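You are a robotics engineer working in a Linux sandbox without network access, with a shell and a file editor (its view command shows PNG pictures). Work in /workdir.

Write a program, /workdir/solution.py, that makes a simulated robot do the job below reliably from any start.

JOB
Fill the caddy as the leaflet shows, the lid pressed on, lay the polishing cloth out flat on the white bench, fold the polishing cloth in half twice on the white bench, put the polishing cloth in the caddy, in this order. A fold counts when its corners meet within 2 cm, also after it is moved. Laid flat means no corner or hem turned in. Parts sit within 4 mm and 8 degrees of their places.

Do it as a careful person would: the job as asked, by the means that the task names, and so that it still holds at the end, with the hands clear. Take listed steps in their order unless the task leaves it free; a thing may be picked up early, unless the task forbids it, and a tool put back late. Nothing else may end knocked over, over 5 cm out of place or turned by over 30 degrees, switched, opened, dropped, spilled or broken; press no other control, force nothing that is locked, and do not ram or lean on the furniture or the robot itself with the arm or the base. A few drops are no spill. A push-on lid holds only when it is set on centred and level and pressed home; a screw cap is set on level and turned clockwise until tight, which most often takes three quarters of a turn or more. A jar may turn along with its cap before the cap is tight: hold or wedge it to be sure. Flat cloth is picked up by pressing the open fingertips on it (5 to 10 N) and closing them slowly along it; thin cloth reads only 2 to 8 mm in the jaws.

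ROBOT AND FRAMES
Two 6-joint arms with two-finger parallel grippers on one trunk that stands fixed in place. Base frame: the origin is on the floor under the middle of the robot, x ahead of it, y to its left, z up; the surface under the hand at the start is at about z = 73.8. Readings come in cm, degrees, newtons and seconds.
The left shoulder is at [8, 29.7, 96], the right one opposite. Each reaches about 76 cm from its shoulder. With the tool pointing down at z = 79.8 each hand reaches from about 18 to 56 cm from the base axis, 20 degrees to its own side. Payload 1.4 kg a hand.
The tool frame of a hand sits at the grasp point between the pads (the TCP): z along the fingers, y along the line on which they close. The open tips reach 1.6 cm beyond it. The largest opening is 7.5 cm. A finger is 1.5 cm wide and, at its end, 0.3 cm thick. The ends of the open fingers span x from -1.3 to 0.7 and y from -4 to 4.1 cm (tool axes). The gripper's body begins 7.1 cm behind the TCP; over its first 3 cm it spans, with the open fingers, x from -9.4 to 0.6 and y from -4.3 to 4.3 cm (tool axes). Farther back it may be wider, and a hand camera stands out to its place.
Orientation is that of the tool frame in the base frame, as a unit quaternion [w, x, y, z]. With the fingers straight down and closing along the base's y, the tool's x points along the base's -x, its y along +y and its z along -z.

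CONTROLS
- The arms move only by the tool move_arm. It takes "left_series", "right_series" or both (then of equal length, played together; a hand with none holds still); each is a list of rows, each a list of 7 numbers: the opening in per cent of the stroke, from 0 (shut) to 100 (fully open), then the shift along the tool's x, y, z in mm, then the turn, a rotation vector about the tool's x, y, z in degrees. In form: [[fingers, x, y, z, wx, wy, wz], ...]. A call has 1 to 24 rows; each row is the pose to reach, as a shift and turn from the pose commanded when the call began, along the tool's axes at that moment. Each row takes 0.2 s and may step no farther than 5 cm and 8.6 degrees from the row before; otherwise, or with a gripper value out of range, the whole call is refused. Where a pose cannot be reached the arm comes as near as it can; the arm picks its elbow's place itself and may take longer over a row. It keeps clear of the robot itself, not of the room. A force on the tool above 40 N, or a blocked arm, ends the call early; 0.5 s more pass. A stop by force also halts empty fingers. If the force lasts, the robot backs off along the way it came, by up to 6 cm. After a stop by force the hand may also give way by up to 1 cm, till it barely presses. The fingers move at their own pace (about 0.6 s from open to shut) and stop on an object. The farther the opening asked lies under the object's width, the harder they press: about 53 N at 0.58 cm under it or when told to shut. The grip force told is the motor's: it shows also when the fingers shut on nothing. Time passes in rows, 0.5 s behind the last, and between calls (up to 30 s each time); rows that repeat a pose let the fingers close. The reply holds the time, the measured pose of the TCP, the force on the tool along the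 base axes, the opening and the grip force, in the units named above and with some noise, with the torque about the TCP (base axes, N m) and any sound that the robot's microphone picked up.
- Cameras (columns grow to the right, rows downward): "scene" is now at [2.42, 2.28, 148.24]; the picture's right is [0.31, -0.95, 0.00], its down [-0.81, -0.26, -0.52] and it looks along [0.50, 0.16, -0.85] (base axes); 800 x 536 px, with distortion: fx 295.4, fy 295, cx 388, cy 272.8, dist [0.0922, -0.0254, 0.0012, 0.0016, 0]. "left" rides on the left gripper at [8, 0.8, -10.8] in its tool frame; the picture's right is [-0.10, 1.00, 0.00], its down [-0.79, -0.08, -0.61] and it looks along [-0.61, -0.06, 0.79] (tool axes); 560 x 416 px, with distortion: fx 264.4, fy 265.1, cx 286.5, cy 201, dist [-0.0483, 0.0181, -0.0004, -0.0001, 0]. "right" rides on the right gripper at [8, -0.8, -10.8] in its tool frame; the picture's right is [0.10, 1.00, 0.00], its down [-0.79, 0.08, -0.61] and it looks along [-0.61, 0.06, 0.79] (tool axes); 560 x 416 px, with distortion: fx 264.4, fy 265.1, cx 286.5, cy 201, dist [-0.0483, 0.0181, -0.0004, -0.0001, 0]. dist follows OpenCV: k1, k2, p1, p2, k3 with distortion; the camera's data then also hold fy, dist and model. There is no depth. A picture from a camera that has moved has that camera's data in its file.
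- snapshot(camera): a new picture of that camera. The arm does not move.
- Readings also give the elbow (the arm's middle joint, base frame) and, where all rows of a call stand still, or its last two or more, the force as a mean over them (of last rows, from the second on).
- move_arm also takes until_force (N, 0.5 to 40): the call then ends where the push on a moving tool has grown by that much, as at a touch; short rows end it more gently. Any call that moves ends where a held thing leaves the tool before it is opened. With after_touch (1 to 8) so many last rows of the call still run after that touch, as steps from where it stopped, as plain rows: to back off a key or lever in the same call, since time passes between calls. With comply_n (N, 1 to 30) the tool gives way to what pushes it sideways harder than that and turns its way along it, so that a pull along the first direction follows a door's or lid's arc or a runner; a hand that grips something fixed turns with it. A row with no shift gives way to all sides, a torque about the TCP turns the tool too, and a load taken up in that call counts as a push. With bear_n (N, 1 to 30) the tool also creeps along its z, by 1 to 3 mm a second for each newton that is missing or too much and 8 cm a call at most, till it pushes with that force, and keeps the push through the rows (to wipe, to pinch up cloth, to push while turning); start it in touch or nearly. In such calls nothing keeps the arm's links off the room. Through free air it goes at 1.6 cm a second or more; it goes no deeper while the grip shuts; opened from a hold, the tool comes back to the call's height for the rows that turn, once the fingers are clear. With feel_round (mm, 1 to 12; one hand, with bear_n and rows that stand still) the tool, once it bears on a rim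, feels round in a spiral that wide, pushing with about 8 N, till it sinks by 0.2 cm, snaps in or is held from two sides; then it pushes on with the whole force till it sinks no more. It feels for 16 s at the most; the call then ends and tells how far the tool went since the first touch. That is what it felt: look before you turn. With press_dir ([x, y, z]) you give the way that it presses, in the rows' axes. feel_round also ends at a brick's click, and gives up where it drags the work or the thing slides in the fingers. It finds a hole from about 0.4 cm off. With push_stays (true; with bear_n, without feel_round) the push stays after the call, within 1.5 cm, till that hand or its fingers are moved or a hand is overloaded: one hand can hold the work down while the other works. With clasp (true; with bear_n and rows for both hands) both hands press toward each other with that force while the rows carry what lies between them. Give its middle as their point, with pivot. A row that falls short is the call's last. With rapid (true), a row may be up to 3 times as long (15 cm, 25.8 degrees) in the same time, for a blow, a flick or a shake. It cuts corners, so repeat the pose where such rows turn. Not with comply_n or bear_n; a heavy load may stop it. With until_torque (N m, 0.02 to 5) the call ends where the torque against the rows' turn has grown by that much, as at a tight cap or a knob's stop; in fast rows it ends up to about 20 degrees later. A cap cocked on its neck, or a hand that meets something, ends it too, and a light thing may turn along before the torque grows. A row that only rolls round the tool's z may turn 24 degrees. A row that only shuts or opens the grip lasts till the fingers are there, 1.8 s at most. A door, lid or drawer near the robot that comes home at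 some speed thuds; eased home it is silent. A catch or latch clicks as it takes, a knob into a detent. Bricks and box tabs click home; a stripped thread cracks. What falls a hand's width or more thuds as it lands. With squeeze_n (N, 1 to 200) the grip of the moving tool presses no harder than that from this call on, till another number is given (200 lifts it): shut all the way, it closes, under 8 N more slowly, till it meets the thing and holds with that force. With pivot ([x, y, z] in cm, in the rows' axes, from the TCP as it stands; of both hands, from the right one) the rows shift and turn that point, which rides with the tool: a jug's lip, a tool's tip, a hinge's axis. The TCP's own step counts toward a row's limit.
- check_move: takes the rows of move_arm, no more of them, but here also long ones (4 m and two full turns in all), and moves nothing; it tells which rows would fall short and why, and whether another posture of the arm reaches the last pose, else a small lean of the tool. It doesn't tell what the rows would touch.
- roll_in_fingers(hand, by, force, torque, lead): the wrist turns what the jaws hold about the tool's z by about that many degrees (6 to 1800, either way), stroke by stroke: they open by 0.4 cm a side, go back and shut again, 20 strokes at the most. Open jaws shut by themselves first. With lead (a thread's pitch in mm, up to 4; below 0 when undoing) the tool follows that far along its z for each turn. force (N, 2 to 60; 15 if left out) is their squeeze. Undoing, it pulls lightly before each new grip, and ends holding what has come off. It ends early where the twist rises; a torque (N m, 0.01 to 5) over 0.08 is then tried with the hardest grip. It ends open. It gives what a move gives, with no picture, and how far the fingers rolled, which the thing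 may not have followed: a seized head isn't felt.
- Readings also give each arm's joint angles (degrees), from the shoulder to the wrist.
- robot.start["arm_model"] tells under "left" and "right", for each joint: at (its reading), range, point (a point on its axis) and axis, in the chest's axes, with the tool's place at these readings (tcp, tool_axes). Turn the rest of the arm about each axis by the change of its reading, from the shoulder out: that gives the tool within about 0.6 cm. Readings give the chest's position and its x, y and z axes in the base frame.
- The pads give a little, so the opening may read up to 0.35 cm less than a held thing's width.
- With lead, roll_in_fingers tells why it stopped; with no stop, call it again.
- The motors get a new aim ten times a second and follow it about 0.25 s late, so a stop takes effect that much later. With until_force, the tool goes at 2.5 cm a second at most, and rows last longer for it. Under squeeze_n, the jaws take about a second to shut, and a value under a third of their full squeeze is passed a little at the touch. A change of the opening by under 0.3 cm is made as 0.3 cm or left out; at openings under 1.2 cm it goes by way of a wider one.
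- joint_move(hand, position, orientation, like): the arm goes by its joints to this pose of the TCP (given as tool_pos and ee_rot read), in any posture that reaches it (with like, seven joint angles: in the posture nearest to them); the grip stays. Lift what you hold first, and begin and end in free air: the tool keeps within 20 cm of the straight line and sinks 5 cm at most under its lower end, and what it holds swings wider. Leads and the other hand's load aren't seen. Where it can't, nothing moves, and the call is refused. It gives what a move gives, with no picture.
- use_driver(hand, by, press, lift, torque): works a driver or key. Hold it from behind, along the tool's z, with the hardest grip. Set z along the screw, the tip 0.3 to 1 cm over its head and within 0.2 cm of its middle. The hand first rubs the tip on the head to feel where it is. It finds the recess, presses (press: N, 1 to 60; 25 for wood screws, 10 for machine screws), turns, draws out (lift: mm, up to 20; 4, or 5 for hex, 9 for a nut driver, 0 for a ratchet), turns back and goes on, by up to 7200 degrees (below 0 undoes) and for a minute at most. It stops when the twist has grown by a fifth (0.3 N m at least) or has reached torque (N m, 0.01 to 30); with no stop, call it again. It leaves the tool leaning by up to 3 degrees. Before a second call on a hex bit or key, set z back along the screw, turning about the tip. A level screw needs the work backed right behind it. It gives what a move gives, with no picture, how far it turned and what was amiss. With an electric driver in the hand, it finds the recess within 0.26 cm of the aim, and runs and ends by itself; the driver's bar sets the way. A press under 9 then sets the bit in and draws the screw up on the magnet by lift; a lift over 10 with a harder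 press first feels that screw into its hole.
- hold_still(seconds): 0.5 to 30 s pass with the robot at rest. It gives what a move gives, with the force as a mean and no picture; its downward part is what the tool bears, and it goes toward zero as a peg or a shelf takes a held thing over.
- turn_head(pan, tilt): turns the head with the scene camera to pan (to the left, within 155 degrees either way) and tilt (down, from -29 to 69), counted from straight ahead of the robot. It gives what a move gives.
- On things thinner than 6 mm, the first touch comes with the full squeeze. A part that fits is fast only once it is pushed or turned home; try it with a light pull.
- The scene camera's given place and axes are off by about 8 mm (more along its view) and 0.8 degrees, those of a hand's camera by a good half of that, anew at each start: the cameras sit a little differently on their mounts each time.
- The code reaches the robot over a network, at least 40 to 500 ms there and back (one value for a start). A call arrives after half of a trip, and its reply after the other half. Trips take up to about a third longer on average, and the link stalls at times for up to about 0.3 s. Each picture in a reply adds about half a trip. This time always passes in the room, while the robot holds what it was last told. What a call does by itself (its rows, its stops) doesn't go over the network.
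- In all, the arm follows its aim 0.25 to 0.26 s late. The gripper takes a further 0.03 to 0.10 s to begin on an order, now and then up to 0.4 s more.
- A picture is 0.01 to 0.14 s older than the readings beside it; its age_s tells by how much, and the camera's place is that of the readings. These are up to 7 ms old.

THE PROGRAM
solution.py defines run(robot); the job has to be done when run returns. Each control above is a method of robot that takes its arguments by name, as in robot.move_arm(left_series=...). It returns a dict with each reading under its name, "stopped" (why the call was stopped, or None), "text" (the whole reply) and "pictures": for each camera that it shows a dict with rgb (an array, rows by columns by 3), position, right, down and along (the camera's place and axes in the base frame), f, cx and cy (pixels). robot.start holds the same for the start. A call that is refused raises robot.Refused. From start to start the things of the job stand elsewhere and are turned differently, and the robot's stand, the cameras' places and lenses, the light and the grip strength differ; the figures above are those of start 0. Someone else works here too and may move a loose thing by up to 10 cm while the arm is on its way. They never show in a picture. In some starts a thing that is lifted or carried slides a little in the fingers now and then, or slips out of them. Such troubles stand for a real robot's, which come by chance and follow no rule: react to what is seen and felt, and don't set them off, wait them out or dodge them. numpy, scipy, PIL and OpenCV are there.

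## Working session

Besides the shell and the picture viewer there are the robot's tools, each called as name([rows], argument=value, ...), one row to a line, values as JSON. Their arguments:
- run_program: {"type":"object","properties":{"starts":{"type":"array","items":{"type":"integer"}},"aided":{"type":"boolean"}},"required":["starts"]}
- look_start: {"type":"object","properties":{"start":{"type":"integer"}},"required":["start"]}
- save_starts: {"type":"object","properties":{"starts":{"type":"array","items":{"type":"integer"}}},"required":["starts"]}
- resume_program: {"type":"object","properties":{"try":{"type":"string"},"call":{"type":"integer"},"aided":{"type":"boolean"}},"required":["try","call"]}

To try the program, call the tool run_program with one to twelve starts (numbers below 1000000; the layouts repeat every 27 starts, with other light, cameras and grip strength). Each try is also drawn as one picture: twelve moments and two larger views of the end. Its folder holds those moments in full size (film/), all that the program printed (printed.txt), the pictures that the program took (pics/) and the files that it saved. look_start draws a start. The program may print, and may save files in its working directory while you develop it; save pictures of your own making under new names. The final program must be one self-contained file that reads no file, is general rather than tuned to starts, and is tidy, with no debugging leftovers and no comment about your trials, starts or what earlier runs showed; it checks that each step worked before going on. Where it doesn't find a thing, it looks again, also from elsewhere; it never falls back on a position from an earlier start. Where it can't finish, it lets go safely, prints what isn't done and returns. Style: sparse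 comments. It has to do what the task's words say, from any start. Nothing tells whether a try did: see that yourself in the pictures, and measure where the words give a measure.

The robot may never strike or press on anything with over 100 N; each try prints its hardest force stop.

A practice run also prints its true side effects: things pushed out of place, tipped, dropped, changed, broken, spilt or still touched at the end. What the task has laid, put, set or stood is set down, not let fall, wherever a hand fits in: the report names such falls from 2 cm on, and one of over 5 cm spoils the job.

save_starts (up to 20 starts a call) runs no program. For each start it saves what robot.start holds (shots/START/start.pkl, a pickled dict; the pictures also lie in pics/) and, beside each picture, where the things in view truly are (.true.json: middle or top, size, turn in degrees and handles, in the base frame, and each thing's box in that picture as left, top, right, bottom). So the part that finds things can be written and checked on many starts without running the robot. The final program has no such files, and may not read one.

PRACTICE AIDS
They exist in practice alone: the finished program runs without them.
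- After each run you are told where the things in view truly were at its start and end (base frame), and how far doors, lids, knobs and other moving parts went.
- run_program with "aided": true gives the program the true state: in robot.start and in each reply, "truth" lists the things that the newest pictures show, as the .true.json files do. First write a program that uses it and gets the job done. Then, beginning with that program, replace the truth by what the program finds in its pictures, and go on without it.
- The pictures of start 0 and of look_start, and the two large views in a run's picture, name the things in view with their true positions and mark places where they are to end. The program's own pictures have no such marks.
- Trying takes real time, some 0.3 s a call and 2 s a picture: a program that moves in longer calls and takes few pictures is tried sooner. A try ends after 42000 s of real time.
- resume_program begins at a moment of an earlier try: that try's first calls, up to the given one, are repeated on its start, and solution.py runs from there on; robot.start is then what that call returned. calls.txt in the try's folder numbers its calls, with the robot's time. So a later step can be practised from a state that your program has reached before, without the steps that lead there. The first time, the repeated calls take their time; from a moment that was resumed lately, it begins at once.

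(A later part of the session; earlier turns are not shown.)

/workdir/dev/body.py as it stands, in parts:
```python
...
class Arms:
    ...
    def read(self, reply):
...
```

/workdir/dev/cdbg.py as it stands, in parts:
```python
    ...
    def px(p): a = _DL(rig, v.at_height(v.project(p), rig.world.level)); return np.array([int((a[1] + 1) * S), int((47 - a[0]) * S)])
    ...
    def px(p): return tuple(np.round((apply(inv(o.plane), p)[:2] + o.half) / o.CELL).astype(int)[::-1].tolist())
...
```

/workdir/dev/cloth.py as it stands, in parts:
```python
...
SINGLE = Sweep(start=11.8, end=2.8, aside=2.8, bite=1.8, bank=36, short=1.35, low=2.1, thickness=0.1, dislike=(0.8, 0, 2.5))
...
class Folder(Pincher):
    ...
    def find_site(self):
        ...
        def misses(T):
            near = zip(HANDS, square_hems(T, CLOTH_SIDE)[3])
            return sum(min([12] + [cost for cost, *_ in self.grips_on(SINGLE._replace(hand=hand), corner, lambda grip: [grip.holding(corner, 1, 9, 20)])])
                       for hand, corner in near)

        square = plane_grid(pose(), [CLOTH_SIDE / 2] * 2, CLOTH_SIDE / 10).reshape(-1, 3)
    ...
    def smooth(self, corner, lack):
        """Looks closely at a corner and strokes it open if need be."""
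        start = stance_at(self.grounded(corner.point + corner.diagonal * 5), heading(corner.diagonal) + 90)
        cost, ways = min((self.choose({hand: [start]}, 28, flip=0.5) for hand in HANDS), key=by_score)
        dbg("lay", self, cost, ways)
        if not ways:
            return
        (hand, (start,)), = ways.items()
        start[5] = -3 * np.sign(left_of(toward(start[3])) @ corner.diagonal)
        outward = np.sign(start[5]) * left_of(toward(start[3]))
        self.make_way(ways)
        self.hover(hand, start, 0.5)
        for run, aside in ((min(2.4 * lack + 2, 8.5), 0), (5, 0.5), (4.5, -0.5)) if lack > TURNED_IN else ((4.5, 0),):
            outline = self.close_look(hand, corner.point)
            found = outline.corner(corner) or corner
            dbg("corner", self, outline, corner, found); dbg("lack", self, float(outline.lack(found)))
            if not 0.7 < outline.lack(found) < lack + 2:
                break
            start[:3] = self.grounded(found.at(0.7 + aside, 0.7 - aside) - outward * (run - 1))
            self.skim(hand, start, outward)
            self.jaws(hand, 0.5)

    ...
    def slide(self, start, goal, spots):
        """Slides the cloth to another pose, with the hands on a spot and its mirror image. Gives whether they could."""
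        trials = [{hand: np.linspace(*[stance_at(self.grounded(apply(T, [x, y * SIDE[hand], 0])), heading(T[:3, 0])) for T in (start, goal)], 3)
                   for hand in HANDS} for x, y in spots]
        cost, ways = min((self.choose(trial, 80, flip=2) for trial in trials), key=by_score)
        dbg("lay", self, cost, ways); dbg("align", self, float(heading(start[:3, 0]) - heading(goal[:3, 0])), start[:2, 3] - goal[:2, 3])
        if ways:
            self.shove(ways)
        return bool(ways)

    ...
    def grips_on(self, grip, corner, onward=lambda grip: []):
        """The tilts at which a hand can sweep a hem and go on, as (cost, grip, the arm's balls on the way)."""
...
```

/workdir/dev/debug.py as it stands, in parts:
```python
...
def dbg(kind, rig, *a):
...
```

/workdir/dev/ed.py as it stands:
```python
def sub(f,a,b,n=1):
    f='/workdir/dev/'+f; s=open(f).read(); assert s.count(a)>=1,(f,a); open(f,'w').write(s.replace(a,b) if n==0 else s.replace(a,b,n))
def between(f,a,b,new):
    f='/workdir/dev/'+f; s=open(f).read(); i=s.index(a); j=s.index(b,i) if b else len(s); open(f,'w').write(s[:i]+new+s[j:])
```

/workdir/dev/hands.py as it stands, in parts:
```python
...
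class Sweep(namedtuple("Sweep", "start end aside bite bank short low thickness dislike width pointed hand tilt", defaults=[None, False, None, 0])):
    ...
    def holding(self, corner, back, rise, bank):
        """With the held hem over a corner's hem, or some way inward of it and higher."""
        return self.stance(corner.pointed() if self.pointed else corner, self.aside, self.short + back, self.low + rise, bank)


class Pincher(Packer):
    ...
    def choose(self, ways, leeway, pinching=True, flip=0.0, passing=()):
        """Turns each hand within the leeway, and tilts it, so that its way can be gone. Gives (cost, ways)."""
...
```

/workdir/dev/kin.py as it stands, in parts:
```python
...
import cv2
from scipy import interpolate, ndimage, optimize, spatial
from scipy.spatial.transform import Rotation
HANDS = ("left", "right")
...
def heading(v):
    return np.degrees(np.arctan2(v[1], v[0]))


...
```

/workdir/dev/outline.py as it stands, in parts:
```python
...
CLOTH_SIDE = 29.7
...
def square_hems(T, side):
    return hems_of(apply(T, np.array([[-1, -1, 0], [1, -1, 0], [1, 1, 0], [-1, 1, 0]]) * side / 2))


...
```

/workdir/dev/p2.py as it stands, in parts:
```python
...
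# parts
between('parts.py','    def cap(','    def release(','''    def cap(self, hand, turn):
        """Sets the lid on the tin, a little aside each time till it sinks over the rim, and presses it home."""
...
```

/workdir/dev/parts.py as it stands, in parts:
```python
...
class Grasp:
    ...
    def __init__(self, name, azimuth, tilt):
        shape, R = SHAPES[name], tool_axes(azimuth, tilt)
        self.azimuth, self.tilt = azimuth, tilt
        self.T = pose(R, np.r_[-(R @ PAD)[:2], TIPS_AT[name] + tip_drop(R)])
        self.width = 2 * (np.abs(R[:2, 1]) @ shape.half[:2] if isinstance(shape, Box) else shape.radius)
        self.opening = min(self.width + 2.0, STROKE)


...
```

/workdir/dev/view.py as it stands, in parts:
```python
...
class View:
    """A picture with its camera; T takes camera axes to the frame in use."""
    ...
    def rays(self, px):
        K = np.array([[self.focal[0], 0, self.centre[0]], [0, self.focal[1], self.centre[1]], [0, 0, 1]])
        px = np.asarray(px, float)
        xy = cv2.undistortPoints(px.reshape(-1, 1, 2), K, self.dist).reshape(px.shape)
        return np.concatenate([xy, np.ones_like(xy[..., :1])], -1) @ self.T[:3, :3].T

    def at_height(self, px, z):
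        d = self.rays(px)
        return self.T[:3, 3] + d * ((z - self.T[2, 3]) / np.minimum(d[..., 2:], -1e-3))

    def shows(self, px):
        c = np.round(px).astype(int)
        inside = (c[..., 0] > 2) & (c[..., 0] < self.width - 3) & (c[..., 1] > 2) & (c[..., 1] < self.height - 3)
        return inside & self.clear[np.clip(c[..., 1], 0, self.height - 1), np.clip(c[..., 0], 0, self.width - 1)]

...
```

```bash
cd /workdir/dev; cat view.py; sed -n 160,202p shapes.py; grep -n "def edges" -A6 shapes.py; cat debug.py; awk 'length>145{print FILENAME": "FNR": "$0}' ../solution.py; cat p3.py
```

```text
# ---------------------------------------------------------------- pictures

class View:
    """A picture with its camera; T takes camera axes to the frame in use."""

    def __init__(self, picture):
        self.rgb = np.asarray(picture["rgb"])
        self.height, self.width = self.rgb.shape[:2]
        self.focal = np.array([picture["f"], picture.get("fy", picture["f"])])
        self.centre = np.array([picture["cx"], picture["cy"]])
        self.dist = np.asarray(picture.get("dist", np.zeros(5)), float)
        u, _, vt = np.linalg.svd(np.column_stack([picture[k] for k in ("right", "down", "along")]))
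        self.told = pose(u @ vt, picture["position"])
        self.T = self.told.copy()
        self.clear = np.ones((self.height, self.width), bool)
        self.smooth = cv2.GaussianBlur(self.rgb.astype(np.float32), (0, 0), 0.6)

    def pixels(self, local):
        xy = local[..., :2] / np.maximum(local[..., 2:], 0.05)
        x, y = xy[..., 0], xy[..., 1]
        k1, k2, p1, p2, k3 = self.dist
        r2 = np.minimum(x * x + y * y, 2.6)
        bent = xy * (1 + r2 * (k1 + r2 * (k2 + r2 * k3)))[..., None]
        x, y = np.clip(x, -2, 2), np.clip(y, -2, 2)
        bent += np.stack([2 * p1 * x * y + p2 * (r2 + 2 * x * x), p1 * (r2 + 2 * y * y) + 2 * p2 * x * y], -1)
        return bent * self.focal + self.centre

    def project(self, points):
        return self.pixels(apply(inv(self.T), points))

    def rays(self, px):
        K = np.array([[self.focal[0], 0, self.centre[0]], [0, self.focal[1], self.centre[1]], [0, 0, 1]])
        px = np.asarray(px, float)
        xy = cv2.undistortPoints(px.reshape(-1, 1, 2), K, self.dist).reshape(px.shape)
        return np.concatenate([xy, np.ones_like(xy[..., :1])], -1) @ self.T[:3, :3].T

    def at_height(self, px, z):
        d = self.rays(px)
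        return self.T[:3, 3] + d * ((z - self.T[2, 3]) / np.minimum(d[..., 2:], -1e-3))

    def shows(self, px):
        c = np.round(px).astype(int)
        inside = (c[..., 0] > 2) & (c[..., 0] < self.width - 3) & (c[..., 1] > 2) & (c[..., 1] < self.height - 3)
        return inside & self.clear[np.clip(c[..., 1], 0, self.height - 1), np.clip(c[..., 0], 0, self.width - 1)]

    def hull(self, local, margin=0):
        """Mask of the convex body whose points are given in camera axes."""
        mask = np.zeros((self.height, self.width), np.uint8)
        local = local[local[:, 2] > 0.5]
        if len(local) > 2:
            rim = cv2.convexHull(np.round(np.clip(self.pixels(local), -9000, 9000)).astype(np.int32))
            cv2.fillConvexPoly(mask, rim, 1)
            if margin:
                cv2.polylines(mask, [rim], True, int(margin > 0), 2 * abs(int(margin)))
        return mask > 0


def sample(image, px):
    px = np.asarray(px, np.float32)
    flat = px.reshape(len(px), -1, 2)
    out = cv2.remap(image, flat, None, cv2.INTER_LINEAR, borderMode=cv2.BORDER_REPLICATE)
    return out.reshape(px.shape[:-1] + image.shape[2:])
    at = steps[3:-3] + 0.25 * np.clip((high - low) / np.maximum(2 * mid - low - high, 1e-6), -1, 1)
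    strength *= view.shows(px[:, None] + at[..., None] * normal[:, None])
    best = np.argmax(np.sqrt(np.clip(strength - 0.04, 0, 0.5)) * np.exp(-(at / reach) ** 2), 1)
    rows = np.arange(len(px))
    return at[rows, best], strength[rows, best]


class Fit:
    def __init__(self, x, information, support, counts):
        self.x, self.information, self.support, self.counts = x, information, support, counts


def fit_edges(items, place, spread, reaches=(8, 5, 3, 2, 2), start=None):
    """Fits the parameters x of place(x), the poses of the items (view, shape) in camera axes."""
    spread = np.asarray(spread, float)
    x = np.zeros(len(spread)) if start is None else np.array(start, float)
    prior = np.diag(spread ** -2.0)
    for reach in reaches:
        marks = []
        for (view, shape), T in zip(items, place(x)):
            P, px, normal = edge_pixels(view, shape, T)
            d, strength = seek_edges(view, px, normal, reach) if len(P) else (np.zeros(0), np.zeros(0))
            marks.append((view, P, px + d[:, None] * normal, normal, np.clip((strength - 0.04) / 0.12, 0, 1)))

        def misses(y):
            return np.concatenate([((view.pixels(apply(T, P)) - goal) * normal).sum(1)
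                                   for (view, P, goal, normal, _), T in zip(marks, place(y))])

        trust = np.concatenate([m[4] for m in marks])
        r = misses(x)
        J = np.column_stack([(misses(x + 0.01 * e) - r) / 0.01 for e in np.eye(len(x))])
        step = np.zeros(len(x))
        for scale in (reach * 0.8, reach * 0.5, reach * 0.35, reach * 0.35):
            w = trust / (1 + ((r + J @ step) / scale) ** 2) ** 2
            information = J.T @ (w[:, None] * J) / 2.0
            step = -np.linalg.solve(information + prior, J.T @ (w * r) / 2.0 + prior @ x)
        x = x + step
    counts = [len(m[1]) for m in marks]
    good = np.split(trust * (np.abs(r + J @ step) < 1.0), np.cumsum(counts)[:-1])
    return Fit(x, information, [g.sum() / max(len(g), 8) for g in good], counts)


def edge_maps(view):
58:    def edges(self, eye):
59-        parts = [ring([0, 0, z], r, int(12 + 10 * r)) for r, z in self.profile[self.rims]]
60-        for (r0, z0), (r1, z1) in zip(self.profile, self.profile[1:]):
61-            c = (r0 + (r1 - r0) / (z1 - z0) * (eye[2] - z0)) / max(norm(eye[:2]), 1e-6)
62-            if z1 - z0 > 0.25 and abs(c) < 1:
63-                for side in (-1, 1):
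64-                    d = toward(heading(eye) + side * np.degrees(np.arccos(c)))
--
89:    def edges(self, eye):
90-        middle = UP * self.half[2]
91-        eye = eye - middle
92-        parts = list(self.top) if eye[2] > self.half[2] else []
93-        for k in range(3):
94-            i, j = (k + 1) % 3, (k + 2) % 3
95-            for a, b in ((-1, -1), (-1, 1), (1, -1), (1, 1)):
--
107:    def edges(self, eye):
108-        return self.parts
109-
110-
111-class Group:
112-    def __init__(self, members):
113-        self.members = members
--
115:    def edges(self, eye):
116-        parts = [shape.edges(apply(inv(T), eye)) for shape, T in self.members]
117-        return joined([(apply(T, P), D @ T[:3, :3].T) for (P, D), (_, T) in zip(parts, self.members)])
118-
119-
120-class Sunk:
121-    """The part of a shape that stands out of a pocket."""
--
126:    def edges(self, eye):
127-        P, D = self.shape.edges(eye)
128-        return P[P[:, 2] > self.depth], D[P[:, 2] > self.depth]
129-
130-
131-def contrast(a, b):
132-    """Colour step between two sides of an edge, nearly free of the light's level."""


import time as _time, pickle as _pickle, os as _os, traceback as _tb
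np.set_printoptions(precision=2, suppress=True, linewidth=200)
_N = {'tin':'beeswax tin','lid':'tin lid','brush':'round wax brush','flask':'small oil flask','cork':'cork block','stand':'brush stand','caddy':'caddy','cloth':'polishing cloth'}
class _D:
    log = None; calls = 0; truth = {}; clock = 0; replies = []; last = {}; notes = []; mates = {}
class Spy:
    def __init__(self, robot):
        self.r = robot; self.start = robot.start; self.Refused = robot.Refused; self.note(robot.start, 'start', {})
    def note(self, r, name, k):
        t = r.get('truth')
        for x in ((t['things'] if isinstance(t, dict) else t) if t else []):
            _D.truth[x['name'] + ('_top' if 'top' in x else '')] = x
        _D.clock = r.get('clock', _D.clock); _D.last = r
        slim = {a: b for a, b in r.items() if a not in ('pictures', 'text')}
        slim['pictures'] = {c: {a: b for a, b in p.items() if a != 'rgb'} for c, p in r.get('pictures', {}).items()}
        _D.replies.append((name, k, slim))
        odd = {a: b for a, b in slim.items() if b and not a.startswith(('left_', 'right_', 'chest', 'head', 'clock', 'truth', 'pictures', 'arm_model')) and 'joints allow' not in a and 'stops so far' not in a}
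        if odd and _D.calls > getattr(_D, 'quiet', 0): _D.quiet = _D.calls + 6 * ('stopped' not in odd); say('  !', str(odd).replace(' hand out of reach, approached as far as the arm can', '')[:110])
    def __getattr__(self, name):
        def f(**k):
            if _time.time() - _D.t0 > globals().get('LIMIT', 3000): raise KeyError('time')
            r = getattr(self.r, name)(**k); _D.calls += 1; self.note(r, name, k); return r
        return f
def say(*a):
    if _D.log is None: _D.log = open('log.txt', 'w')
    print('%d %.0fs' % (_D.calls, _D.clock), *[('%.2f' % x if isinstance(x, float) else x) for x in a], file=_D.log, flush=True)
def _err(rig, name):
    t = _D.truth.get(_N.get(name))
    if t is None or name not in rig.world.on: return ''
    return 'err %s' % (apply(rig.world.place(name), UP * SHAPES[name].height / 2) - t['centre'])
def dbg(kind, rig, *a):
    if kind == 'follow':
        paths, why = a
        say('    follow', *['%s n%d %s' % (h[0], len(p), rig.q[h] - p[-1][0]) for h, p in paths.items()], why or '')
    elif kind == 'look':
        a[0].n = _D.calls; _D.view = a[0]
        _D.replies[-1][2]['view'] = dict(T=a[0].T, white=getattr(a[0], 'white', None), q=dict(rig.q), bench=rig.bench if 'bench' in rig.world.slot else None, tools={h: rig.tool(h) for h in HANDS}, gaps={h: rig.gap(h) for h in HANDS}, clear=np.packbits(a[0].clear), things={n: rig.world.place(n) for n in rig.world.on})
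    elif kind == 'observe':
        view, name, support = a
        say('   obs', view.hand, name, float(support), _err(rig, name))
        if support < 0.62:
            im = view.rgb.copy(); im[~view.clear] //= 2
            for p in np.round(edge_pixels(view, SHAPES[name], inv(view.T) @ rig.world.place(name))[1]).astype(int): im[p[1]:p[1] + 2, p[0]:p[0] + 2] = (255, 0, 255)
            cv2.imwrite('o%03d_%s.jpg' % (view.n, name), im[:, :, ::-1])
    elif kind == 'track': say('  track', a[0].hand, a[1], float(a[2]), a[3] is not None and a[3][:3, 3], a[3] is not None and a[3][2, 2] < .9 and 'LYING')
    elif kind == 'route': say('   route', a[0], a[1], float(a[2]), a[3])
    elif kind == 'plan':
        b = a[1]; say('PLAN', a[0], float(b[0]), *((b[1], b[2].tilt, b[2].azimuth, b[3], b[4] is not None and b[4][:3, 3]) if len(b) > 2 else a[2:]))
    elif kind == 'at': say('  at', a[1], (rig.tool(a[0]) - a[2])[:3, 3], rig.state[a[0] + '_wrist_force'])
    elif kind == 'align': say('  align', *a)
    elif kind == 'say': say('  ', a[1], rig.tool(a[0])[:3, 3], rig.gap(a[0]), rig.state[a[0] + '_wrist_force'])
    elif kind == 'slip': say('SLIP', a[0]); _D.notes.append('%d:%s' % (_D.calls, a[0]))
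    elif kind == 'stage':
        say('STAGE', *a); _D.notes.append('%s@%d' % (a[0], _D.calls))
        _pickle.dump({k: v.__dict__ if k == 'world' else v for k, v in rig.__dict__.items() if k not in ('robot', 'state')}, open('state_%s.pkl' % a[0], 'wb'))
    elif kind == 'image': cv2.imwrite('c%03d_%s.jpg' % (_D.calls, a[0]), a[1][:, :, ::-1])
    elif 'dbg_' + kind in globals(): globals()['dbg_' + kind](rig, *a)
    else: say(kind, *a)
_run = run
def run(robot):
    t = _D.t0 = _time.time()
    try:
        _run(Spy(robot))
    except Exception:
        say(_tb.format_exc()); print(_tb.format_exc().splitlines()[-1])
    print(' '.join(_D.notes)[-400:], 'real %.0fs' % (_time.time() - t))
    _pickle.dump(_D.replies, open('replies.pkl', 'wb'))
../solution.py: 2144: class Sweep(namedtuple("Sweep", "start end aside bite bank short low thickness dislike width pointed hand tilt", defaults=[None, False, None, 0])):
../solution.py: 2523:             return sum(min([12] + [cost for cost, *_ in self.grips_on(SINGLE._replace(hand=hand), corner, lambda grip: [grip.holding(corner, 1, 9, 20)])])
from ed import *
sub('kin.py','[-145.0, -52, 16,','[-145.0, -52, 27,')
sub('rig.py','        return np.clip(q, JOINT_MIN, JOINT_MAX)','        return np.clip(bent(q, JOINT_MIN[2]), JOINT_MIN, JOINT_MAX)')
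sub('hands.py','return bent(leaning(lean)[0], 24), lean if','return leaning(lean)[0], lean if')
sub('hands.py','q - JOINT_MIN - [0, 0, 12, 0, 0, 0],','q - JOINT_MIN,')
sub('cloth.py','((0, 0), (0.3, 12), (2.5, 24))','((0, 0), (0.3, 12), (1.8, 24))')
```

```bash
cd /workdir/dev; python - <<'E'
from ed import *
sub('kin.py','from scipy import interpolate, ndimage, optimize, spatial','from scipy import ndimage, spatial')
ah='''    def at_height(self, px, z):
        d = self.rays(px)
        return self.T[:3, 3] + d * ((z - self.T[2, 3]) / np.minimum(d[..., 2:], -1e-3))

'''
sub('view.py',ah,'')
patch='''
def _at_height(self, px, z):
    K = np.array([[self.focal[0], 0, self.centre[0]], [0, self.focal[1], self.centre[1]], [0, 0, 1]]); px = np.asarray(px, float)
    xy = cv2.undistortPoints(px.reshape(-1, 1, 2), K, self.dist).reshape(px.shape)
    d = np.concatenate([xy, np.ones_like(xy[..., :1])], -1) @ self.T[:3, :3].T
    return self.T[:3, 3] + d * ((z - self.T[2, 3]) / np.minimum(d[..., 2:], -1e-3))
View.at_height = _at_height
'''
open('cdbg.py','a').write(patch);open('lib.py','a').write(patch)
sub('shapes.py','''class Fit:
    def __init__(self, x, information, support, counts):
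        self.x, self.information, self.support, self.counts = x, information, support, counts
''','''Fit = namedtuple("Fit", "x information support")
''')
sub('shapes.py','for g in good], counts)','for g in good])')
sub('parts.py','        self.azimuth, self.tilt = azimuth, tilt\n','')
sub('debug.py',"b[2].tilt, b[2].azimuth,","int(round(np.degrees(np.arctan2(-b[2].T[2, 0], -b[2].T[2, 2])))), int(round(heading(b[2].T[:3, 1]) - 90)) % 360,")
sub('hands.py','''class Sweep(namedtuple("Sweep", "start end aside bite bank short low thickness dislike width pointed hand tilt", defaults=[None, False, None, 0])):''',
'''class Sweep(namedtuple("Sweep", "start end aside bite bank short low thickness dislike width pointed hand tilt",
                       defaults=[None, False, None, 0])):''')
sub('cloth.py','''            near = zip(HANDS, square_hems(T, CLOTH_SIDE)[3])
            return sum(min([12] + [cost for cost, *_ in self.grips_on(SINGLE._replace(hand=hand), corner, lambda grip: [grip.holding(corner, 1, 9, 20)])])
                       for hand, corner in near)
''','''            total = 0
            for hand, corner in zip(HANDS, square_hems(T, CLOTH_SIDE)[3]):
                grips = self.grips_on(SINGLE._replace(hand=hand), corner, lambda grip: [grip.holding(corner, 1, 9, 20)])
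                total += min([12] + [cost for cost, *_ in grips])
            return total
''')
sub('cloth.py','''        cost, ways = min((self.choose({hand: [start]}, 28, flip=0.5) for hand in HANDS), key=by_score)
        dbg("lay", self, cost, ways)''','''        _, ways = min((self.choose({hand: [start]}, 28, flip=0.5) for hand in HANDS), key=by_score)
        dbg("lay", self, _, ways)''')
sub('cloth.py','''        cost, ways = min((self.choose(trial, 80, flip=2) for trial in trials), key=by_score)
        dbg("lay", self, cost, ways)''','''        _, ways = min((self.choose(trial, 80, flip=2) for trial in trials), key=by_score)
        dbg("lay", self, _, ways)''')
E
grep -n "fit\.[a-z]* *[-+*]\?= " *.py | grep -v "^t[0-9]"; python build.py final; python lint.py; sed -n 260,526p parts.py
```

```text
3165 lines
unused globals []
unused methods ['rays']
stored never read []
self attrs undefined ['aside', 'bank', 'bite', 'end', 'low', 'short', 'start', 'tilt']
unused local edges {'eye'}
long lines 0 144
                if self.observe(view, other) < 0.35:
                    self.track(view, other)
        if self.observe(view, name) < 0.5 and not self.track(view, name):
            return False
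        d = untwist(inv(before) @ self.world.place(name))
        return norm(d[:3]) < 2.5 and norm(d[3:]) < 15

    def pick(self, hand, name, grasp):
        world = self.world

        def goal(over):
            T = world.place(name) @ grasp.T
            T = shifted(T, UP * max(0, world.level + 0.2 + tip_drop(T) - T[2, 3]))
            top = apply(world.place(name), SHAPES[name].corners)[:, 2].max()
            return T if over is None else shifted(T, UP * (top + over + tip_drop(T) - T[2, 3]))

        self.park([OTHER[hand]])
        if self.travel(hand, goal(3.5), grasp.opening) or not self.sight(hand, name):
            raise Slip(f"the {name} wasn't where it had been seen")
        for _ in range(3):
            if self.glide(hand, goal(1.0)) or not self.sight(hand, name):
                raise Slip(f"the {name} has moved")
            if norm((self.tool(hand) - goal(1.0))[:2, 3]) < 0.45:
                break
        if self.room(hand, [self.solve(hand, goal(None), False)], grasp.opening, skip=[name])[0] < 0:
            raise Slip(f"something stands in the way of the {name}")
        why = self.glide(hand, goal(None), 0.8, free=False)
        for _ in range(2):
            if not why and norm((self.tool(hand) - goal(None))[:3, 3] * [1, 1, 2 if name == "lid" else 1]) > 0.25:
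                why = self.glide(hand, goal(None), 0.5, free=False)
        dbg("at", self, hand, "grasp", goal(None))
        if not why:
            self.jaws(hand, 0.0, 3, squeeze_n=200)
        if why or abs(self.gap(hand) - grasp.width + 0.25) > 0.7:
            self.jaws(hand, grasp.opening)
            self.glide(hand, shifted(self.tool(hand), UP * 6))
            raise Slip(f"the {name} wasn't gripped")
        tool = self.tool(hand)
        T = world.place(name)
        middle = apply(inv(tool) @ T, UP * grasp.T[2, 3])
        boxy = isinstance(SHAPES[name], Box)
        self.doubt[hand][1:4, 0, 0] += 0.15
        world.put(name, shifted(T, -tool[:3, 1] * middle[1]), [0.25, 0.2, 0.15, 1.5, 1.5, 4.0 if boxy else 1.5], hand)
        self.glide(hand, shifted(tool, UP * 1.6), 0.8)
        self.see_held(self.look(hand), name)

    def see_held(self, view, name):
        hand, world = view.hand, self.world
        if self.gap(hand) > 1.0:
            for doubt, need in (([0.04, 0.02, 0.04, 0.2, 0.5, 0.2], 0.52), ([0.5, 0.1, 0.5, 1.5, 8, 1.5], 0.45)):
                world.loosen(name, doubt)
                if self.observe(view, name, need) >= need:
                    return
        raise Slip(f"the {name} has slipped")

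    def see_seat(self, view, name):
        world = self.world
        for doubt in ([0.02, 0.02, 0, 0, 0, 0.1], [0.7, 0.7, 0, 0, 0, 3]):
            world.loosen("caddy", doubt)
            if self.observe(view, "caddy", 0.5) >= 0.5:
                if name == "lid":
                    self.observe(view, "tin", 0.6)
                return True
        return False

    def tool_for(self, hand, name, T):
        """The tool's pose that brings the held part to T; a round part keeps the jaws' own turn."""
        held = inv(self.tool(hand)) @ self.world.place(name)
        return T @ inv(held)

    def align(self, hand, name, turn, height):
        """Holds the part over its seat, by eye."""
        for attempt in range(7):
            why = self.glide(hand, self.tool_for(hand, name, shifted(self.seat(name, turn), UP * height)), 0.7)
            view = self.look(hand)
            self.see_held(view, name)
            if why or not self.see_seat(view, name):
                return False
            miss = untwist(inv(shifted(self.seat(name, turn), UP * height)) @ self.world.place(name))
            dbg("align", self, name, miss)
            if norm(miss[:3]) > 2.5:
                return False
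            if norm(miss[:2]) < 0.07 + 0.012 * attempt and abs(miss[2]) < 0.3 and norm(miss[3:]) < 1.5:
                break
        return True

    def bring(self, hand, name, turn, height):
        """Carries the part to just over its seat, also if the caddy has been moved meanwhile."""
        for _ in range(3):
            over = self.tool_for(hand, name, shifted(self.seat(name, turn), UP * (height + 1.8)))
            if norm((self.world.tool(hand, self.solve(hand, over, False)) - over)[:3, 3]) > 1:
                break
            self.travel(hand, over)
            view = self.look(hand)
            self.see_held(view, name)
            if self.see_seat(view, name) and self.align(hand, name, turn, height):
                return
            self.glide(hand, shifted(self.tool(hand), UP * 4))
            if not any(self.track(self.look(camera), "caddy") for camera in (None, hand)):
                break
        raise Slip(f"the place for the {name} wasn't reached")

    def lower(self, hand, name, T):
        """Lowers the held part toward T. Gives how far above it has stayed."""
        self.glide(hand, self.tool_for(hand, name, T), 0.4, free=False)
        return self.world.place(name)[2, 3] - T[2, 3]

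    def enter(self, hand, name, turn):
        """Lowers the part's foot into its pocket. Where it stands on the rim instead, that tells its true height."""
        def sunk(x):
            return CADDY_TOP - (inv(self.world.place("caddy", x)) @ self.world.place(name, x))[2:3, 3]

        for depth in (0.7, 1.0):
            self.lower(hand, name, shifted(self.seat(name, turn), UP * (POCKET_DEPTH - depth)))
            view = self.look(hand)
            self.see_held(view, name)
            self.see_seat(view, name)
            dbg("align", self, name + " in", untwist(inv(self.seat(name, turn)) @ self.world.place(name)))
            if sunk(self.world.x)[0] > 0.55:
                return True
        self.world.learn(sunk, self.world.keys_of(view) + ["bench", name], [0.15])
        return False

    def insert(self, hand, name, turn):
        for _ in range(6):
            self.bring(hand, name, turn, POCKET_DEPTH + 0.35)
            for push, enough in ((0.15, 0.2), (0.6, 0.3), (1.2, 1.2)) if self.enter(hand, name, turn) else ():
                if self.lower(hand, name, shifted(self.seat(name, turn), -UP * push)) - push < enough:
                    return self.release(hand, name, self.seat(name, turn), "caddy")
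            rise = self.seat(name)[2, 3] + POCKET_DEPTH + 1 - self.world.place(name)[2, 3]
            self.glide(hand, shifted(self.tool(hand), UP * rise))
        raise Slip(f"the {name} didn't go into its pocket")

    def press(self, hand, forces):
        """Pushes straight down, harder and harder, till something snaps home."""
        q = self.q[hand]
        for force in forces:
            order = self.pushing(hand, q, -UP * force)
            why = self.play({hand: [(between, self.grip[hand]) for between in np.linspace(self.order[hand], order, 4)[1:]]})
            dbg("say", self, hand, f"press {force}")
            if why or self.snapped() or norm((fk(hand, q) - fk(hand, self.q[hand]))[:2, 3]) > 0.8:
                break
        q = self.q[hand]
        self.play({hand: [(self.pushing(hand, q, -UP * share * force), self.grip[hand]) for share in (0.6, 0.25, 0)]})
        self.way[hand] = np.zeros(6)
        return self.snapped()

    def snapped(self):
        return any("snap" in sound or "click" in sound for sound in self.heard)

    def cap(self, hand, turn):
        """Sets the lid on the tin, a little aside each time till it sinks over the rim, and presses it home."""
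        outward = heading(self.seat("lid")[:3, 3] - arm_root(hand))
        for aside, way in ((0, 0), (0.17, 180), (0.17, 0), (0.3, 180), (0.2, 110), (0.2, 250), (0.3, 0), (0, 0)):
            self.bring(hand, "lid", turn, LID_RIM + 0.3)
            seat = self.seat("lid", turn)
            self.heard = []
            for height in (LID_RIM + 0.15, 0.3):
                self.lower(hand, "lid", shifted(seat, toward(outward + way) * aside + UP * height))
            self.press(hand, [4])
            above = self.world.place("lid")[2, 3] - seat[2, 3]
            dbg("lid above", self, above)
            if self.snapped() or (above < 0.47 and self.press(hand, range(10, 35, 6))):
                return self.release(hand, "lid", seat, "caddy")
            self.glide(hand, shifted(self.tool(hand), UP * 2), 0.7)
        raise Slip("the lid didn't snap home")

    def release(self, hand, name, T, on=None):
        boxy = isinstance(SHAPES[name], Box)
        self.jaws(hand, min(self.gap(hand) + 1.0, STROKE), 3)
        self.world.put(name, T, [0.1, 0.1, 0.05, 0.5, 0.5, 2.0 * boxy] if on else [0.4, 0.4, 0, 0, 0, 3.0 * boxy], on)
        self.doubt[hand][1:4, 0, 0] += 0.15
        tool = self.tool(hand)
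        top = apply(T, SHAPES[name].corners)[:, 2].max()
        self.glide(hand, shifted(tool, UP * (top + 2.5 + tip_drop(tool) - tool[2, 3])), 1.0)

    def see_tilt(self, hand, name):
        """Finds out whether the held part stands askew between the pads."""
        def support(angle):
            self.world.put(name, pads @ pose(rot_y(angle)) @ inv(pads) @ T, [0.4, 0.1, 0.4, 1.5, 5, 1.5], hand)
            return sum(self.observe(view, name, commit=False) for view in views) - abs(angle) / 300 - 0.05 * bool(angle)

        views = [view for view in (self.look(hand), self.look()) if view.hand or self.in_sight(view, name) > 0.25]
        pads, T = self.tool(hand) @ pose(p=PAD), self.world.place(name)
        support(max(range(-30, 31, 10), key=support))
        for view in views:
            self.observe(view, name, 0.55)

    def set_down(self, hand, name, T):
        self.travel(hand, self.tool_for(hand, name, shifted(T, UP * 2.0)))
        self.see_tilt(hand, name)
        self.land(hand, name, T)

    def land(self, hand, name, T):
        self.lower(hand, name, shifted(T, UP * 0.7))
        for push in np.arange(0.1, 1.6, 0.35):
            if self.lower(hand, name, shifted(T, -UP * push)) > 0.3:
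                break
        self.release(hand, name, T)

    def seated(self, hand, name):
        """Whether the part is seen to sit in its place."""
        for camera in (hand, None):
            view = self.look(camera)
            self.see_seat(view, None)
            self.world.loosen(name, [0.1, 0.1, 0.25, 2, 2, 0])
            if self.observe(view, name, 0.45) >= 0.45:
                miss = inv(self.seat(name)) @ self.world.place(name)
                dbg("align", self, name + " seated", untwist(miss))
                return norm(miss[:3, 3]) < 0.4 and miss[2, 2] > np.cos(np.radians(8))
            self.park()
        self.world.forget(name)
        return False

    def unload(self):
        """After a mishap: puts down what a hand may still hold."""
        for name, hand in [(name, hand) for hand in HANDS for name in self.world.riders(hand)]:
            if self.gap(hand) > 1.0:
                tool, here = self.tool(hand), self.world.place(name)
                R = rot_vec(np.degrees(np.cross(here[:3, 2], UP)) * (here[2, 2] > 0.9)) @ here[:3, :3]
                drop = -(SHAPES[name].corners @ R[2]).min()
                for spot in sorted(self.free_spots(name, 6), key=lambda spot: norm(spot - here[:3, 3])):
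                    T = pose(rot_z(heading(spot - arm_root(hand)) - heading(tool[:3, 3] - arm_root(hand))) @ R, spot + UP * drop)
                    q = self.solve(hand, self.tool_for(hand, name, T))
                    if q is not None and self.room(hand, [q], self.gap(hand) + 1)[0] > 0.3:
                        self.set_down(hand, name, T)
                        break
                else:
                    self.land(hand, name, pose(here[:3, :3], np.r_[here[:2, 3], self.world.level + drop]))
            self.world.forget(name)

    def find_lid_on_tin(self):
        """A lid that has slipped from the fingers may lie loose on the tin."""
        self.park()
        view, T = self.look(), shifted(self.seat("lid"), UP * 0.5)
        top = view.project(apply(T, BALL * [1.5, 1.5, 0] + UP * SHAPES["lid"].height))
        if sample(colour_maps(view)["green"], top).mean() > 0.5:
            self.world.put("lid", T, [0.4, 0.4, 0.2, 3, 3, 0], "caddy")
            self.observe(view, "lid")

    def fit(self, name):
        """Brings one part to its place and sees that it sits there."""
        self.mishaps, hand = [], HANDS[0]
        for _ in range(12):
            if name not in self.world.on:
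                self.survey(("caddy", name))
            try:
                hand, grasp, turn, relay = self.plan(name)
                self.pick(hand, name, grasp)
                if relay is not None:
                    self.set_down(hand, name, relay @ pose(rot_z(turn)))
                    continue
                if name == "lid":
                    self.cap(hand, turn)
                else:
                    self.insert(hand, name, turn)
                if self.seated(hand, name):
                    return
            except Slip as slip:
                dbg("slip", self, slip)
                self.mishaps.append((hand, self.tool(hand)))
                self.unload()
                if name == "lid" and name not in self.world.on:
                    self.find_lid_on_tin()
                self.survey(("caddy", name))
        raise Trouble(f"the {name} isn't in its place")
```

```bash
cd /workdir/dev; python - <<'E'
from ed import *
s=open('view.py').read()
a=s.index('    def rays(');b=s.index('    def shows(')
open('view.py','w').write(s[:a]+s[b:])
E
grep -n "\.rays(" cdbg.py debug.py | head; printf '\nFolder.pack_cloth = lambda self: None\n' > nocloth.py; python build.py final; python lint.py; python build.py job opt nocloth
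```

```text
3159 lines
unused globals []
unused methods []
stored never read []
self attrs undefined ['aside', 'bank', 'bite', 'end', 'low', 'short', 'start', 'tilt']
unused local edges {'eye'}
long lines 0 144
3368 lines
```

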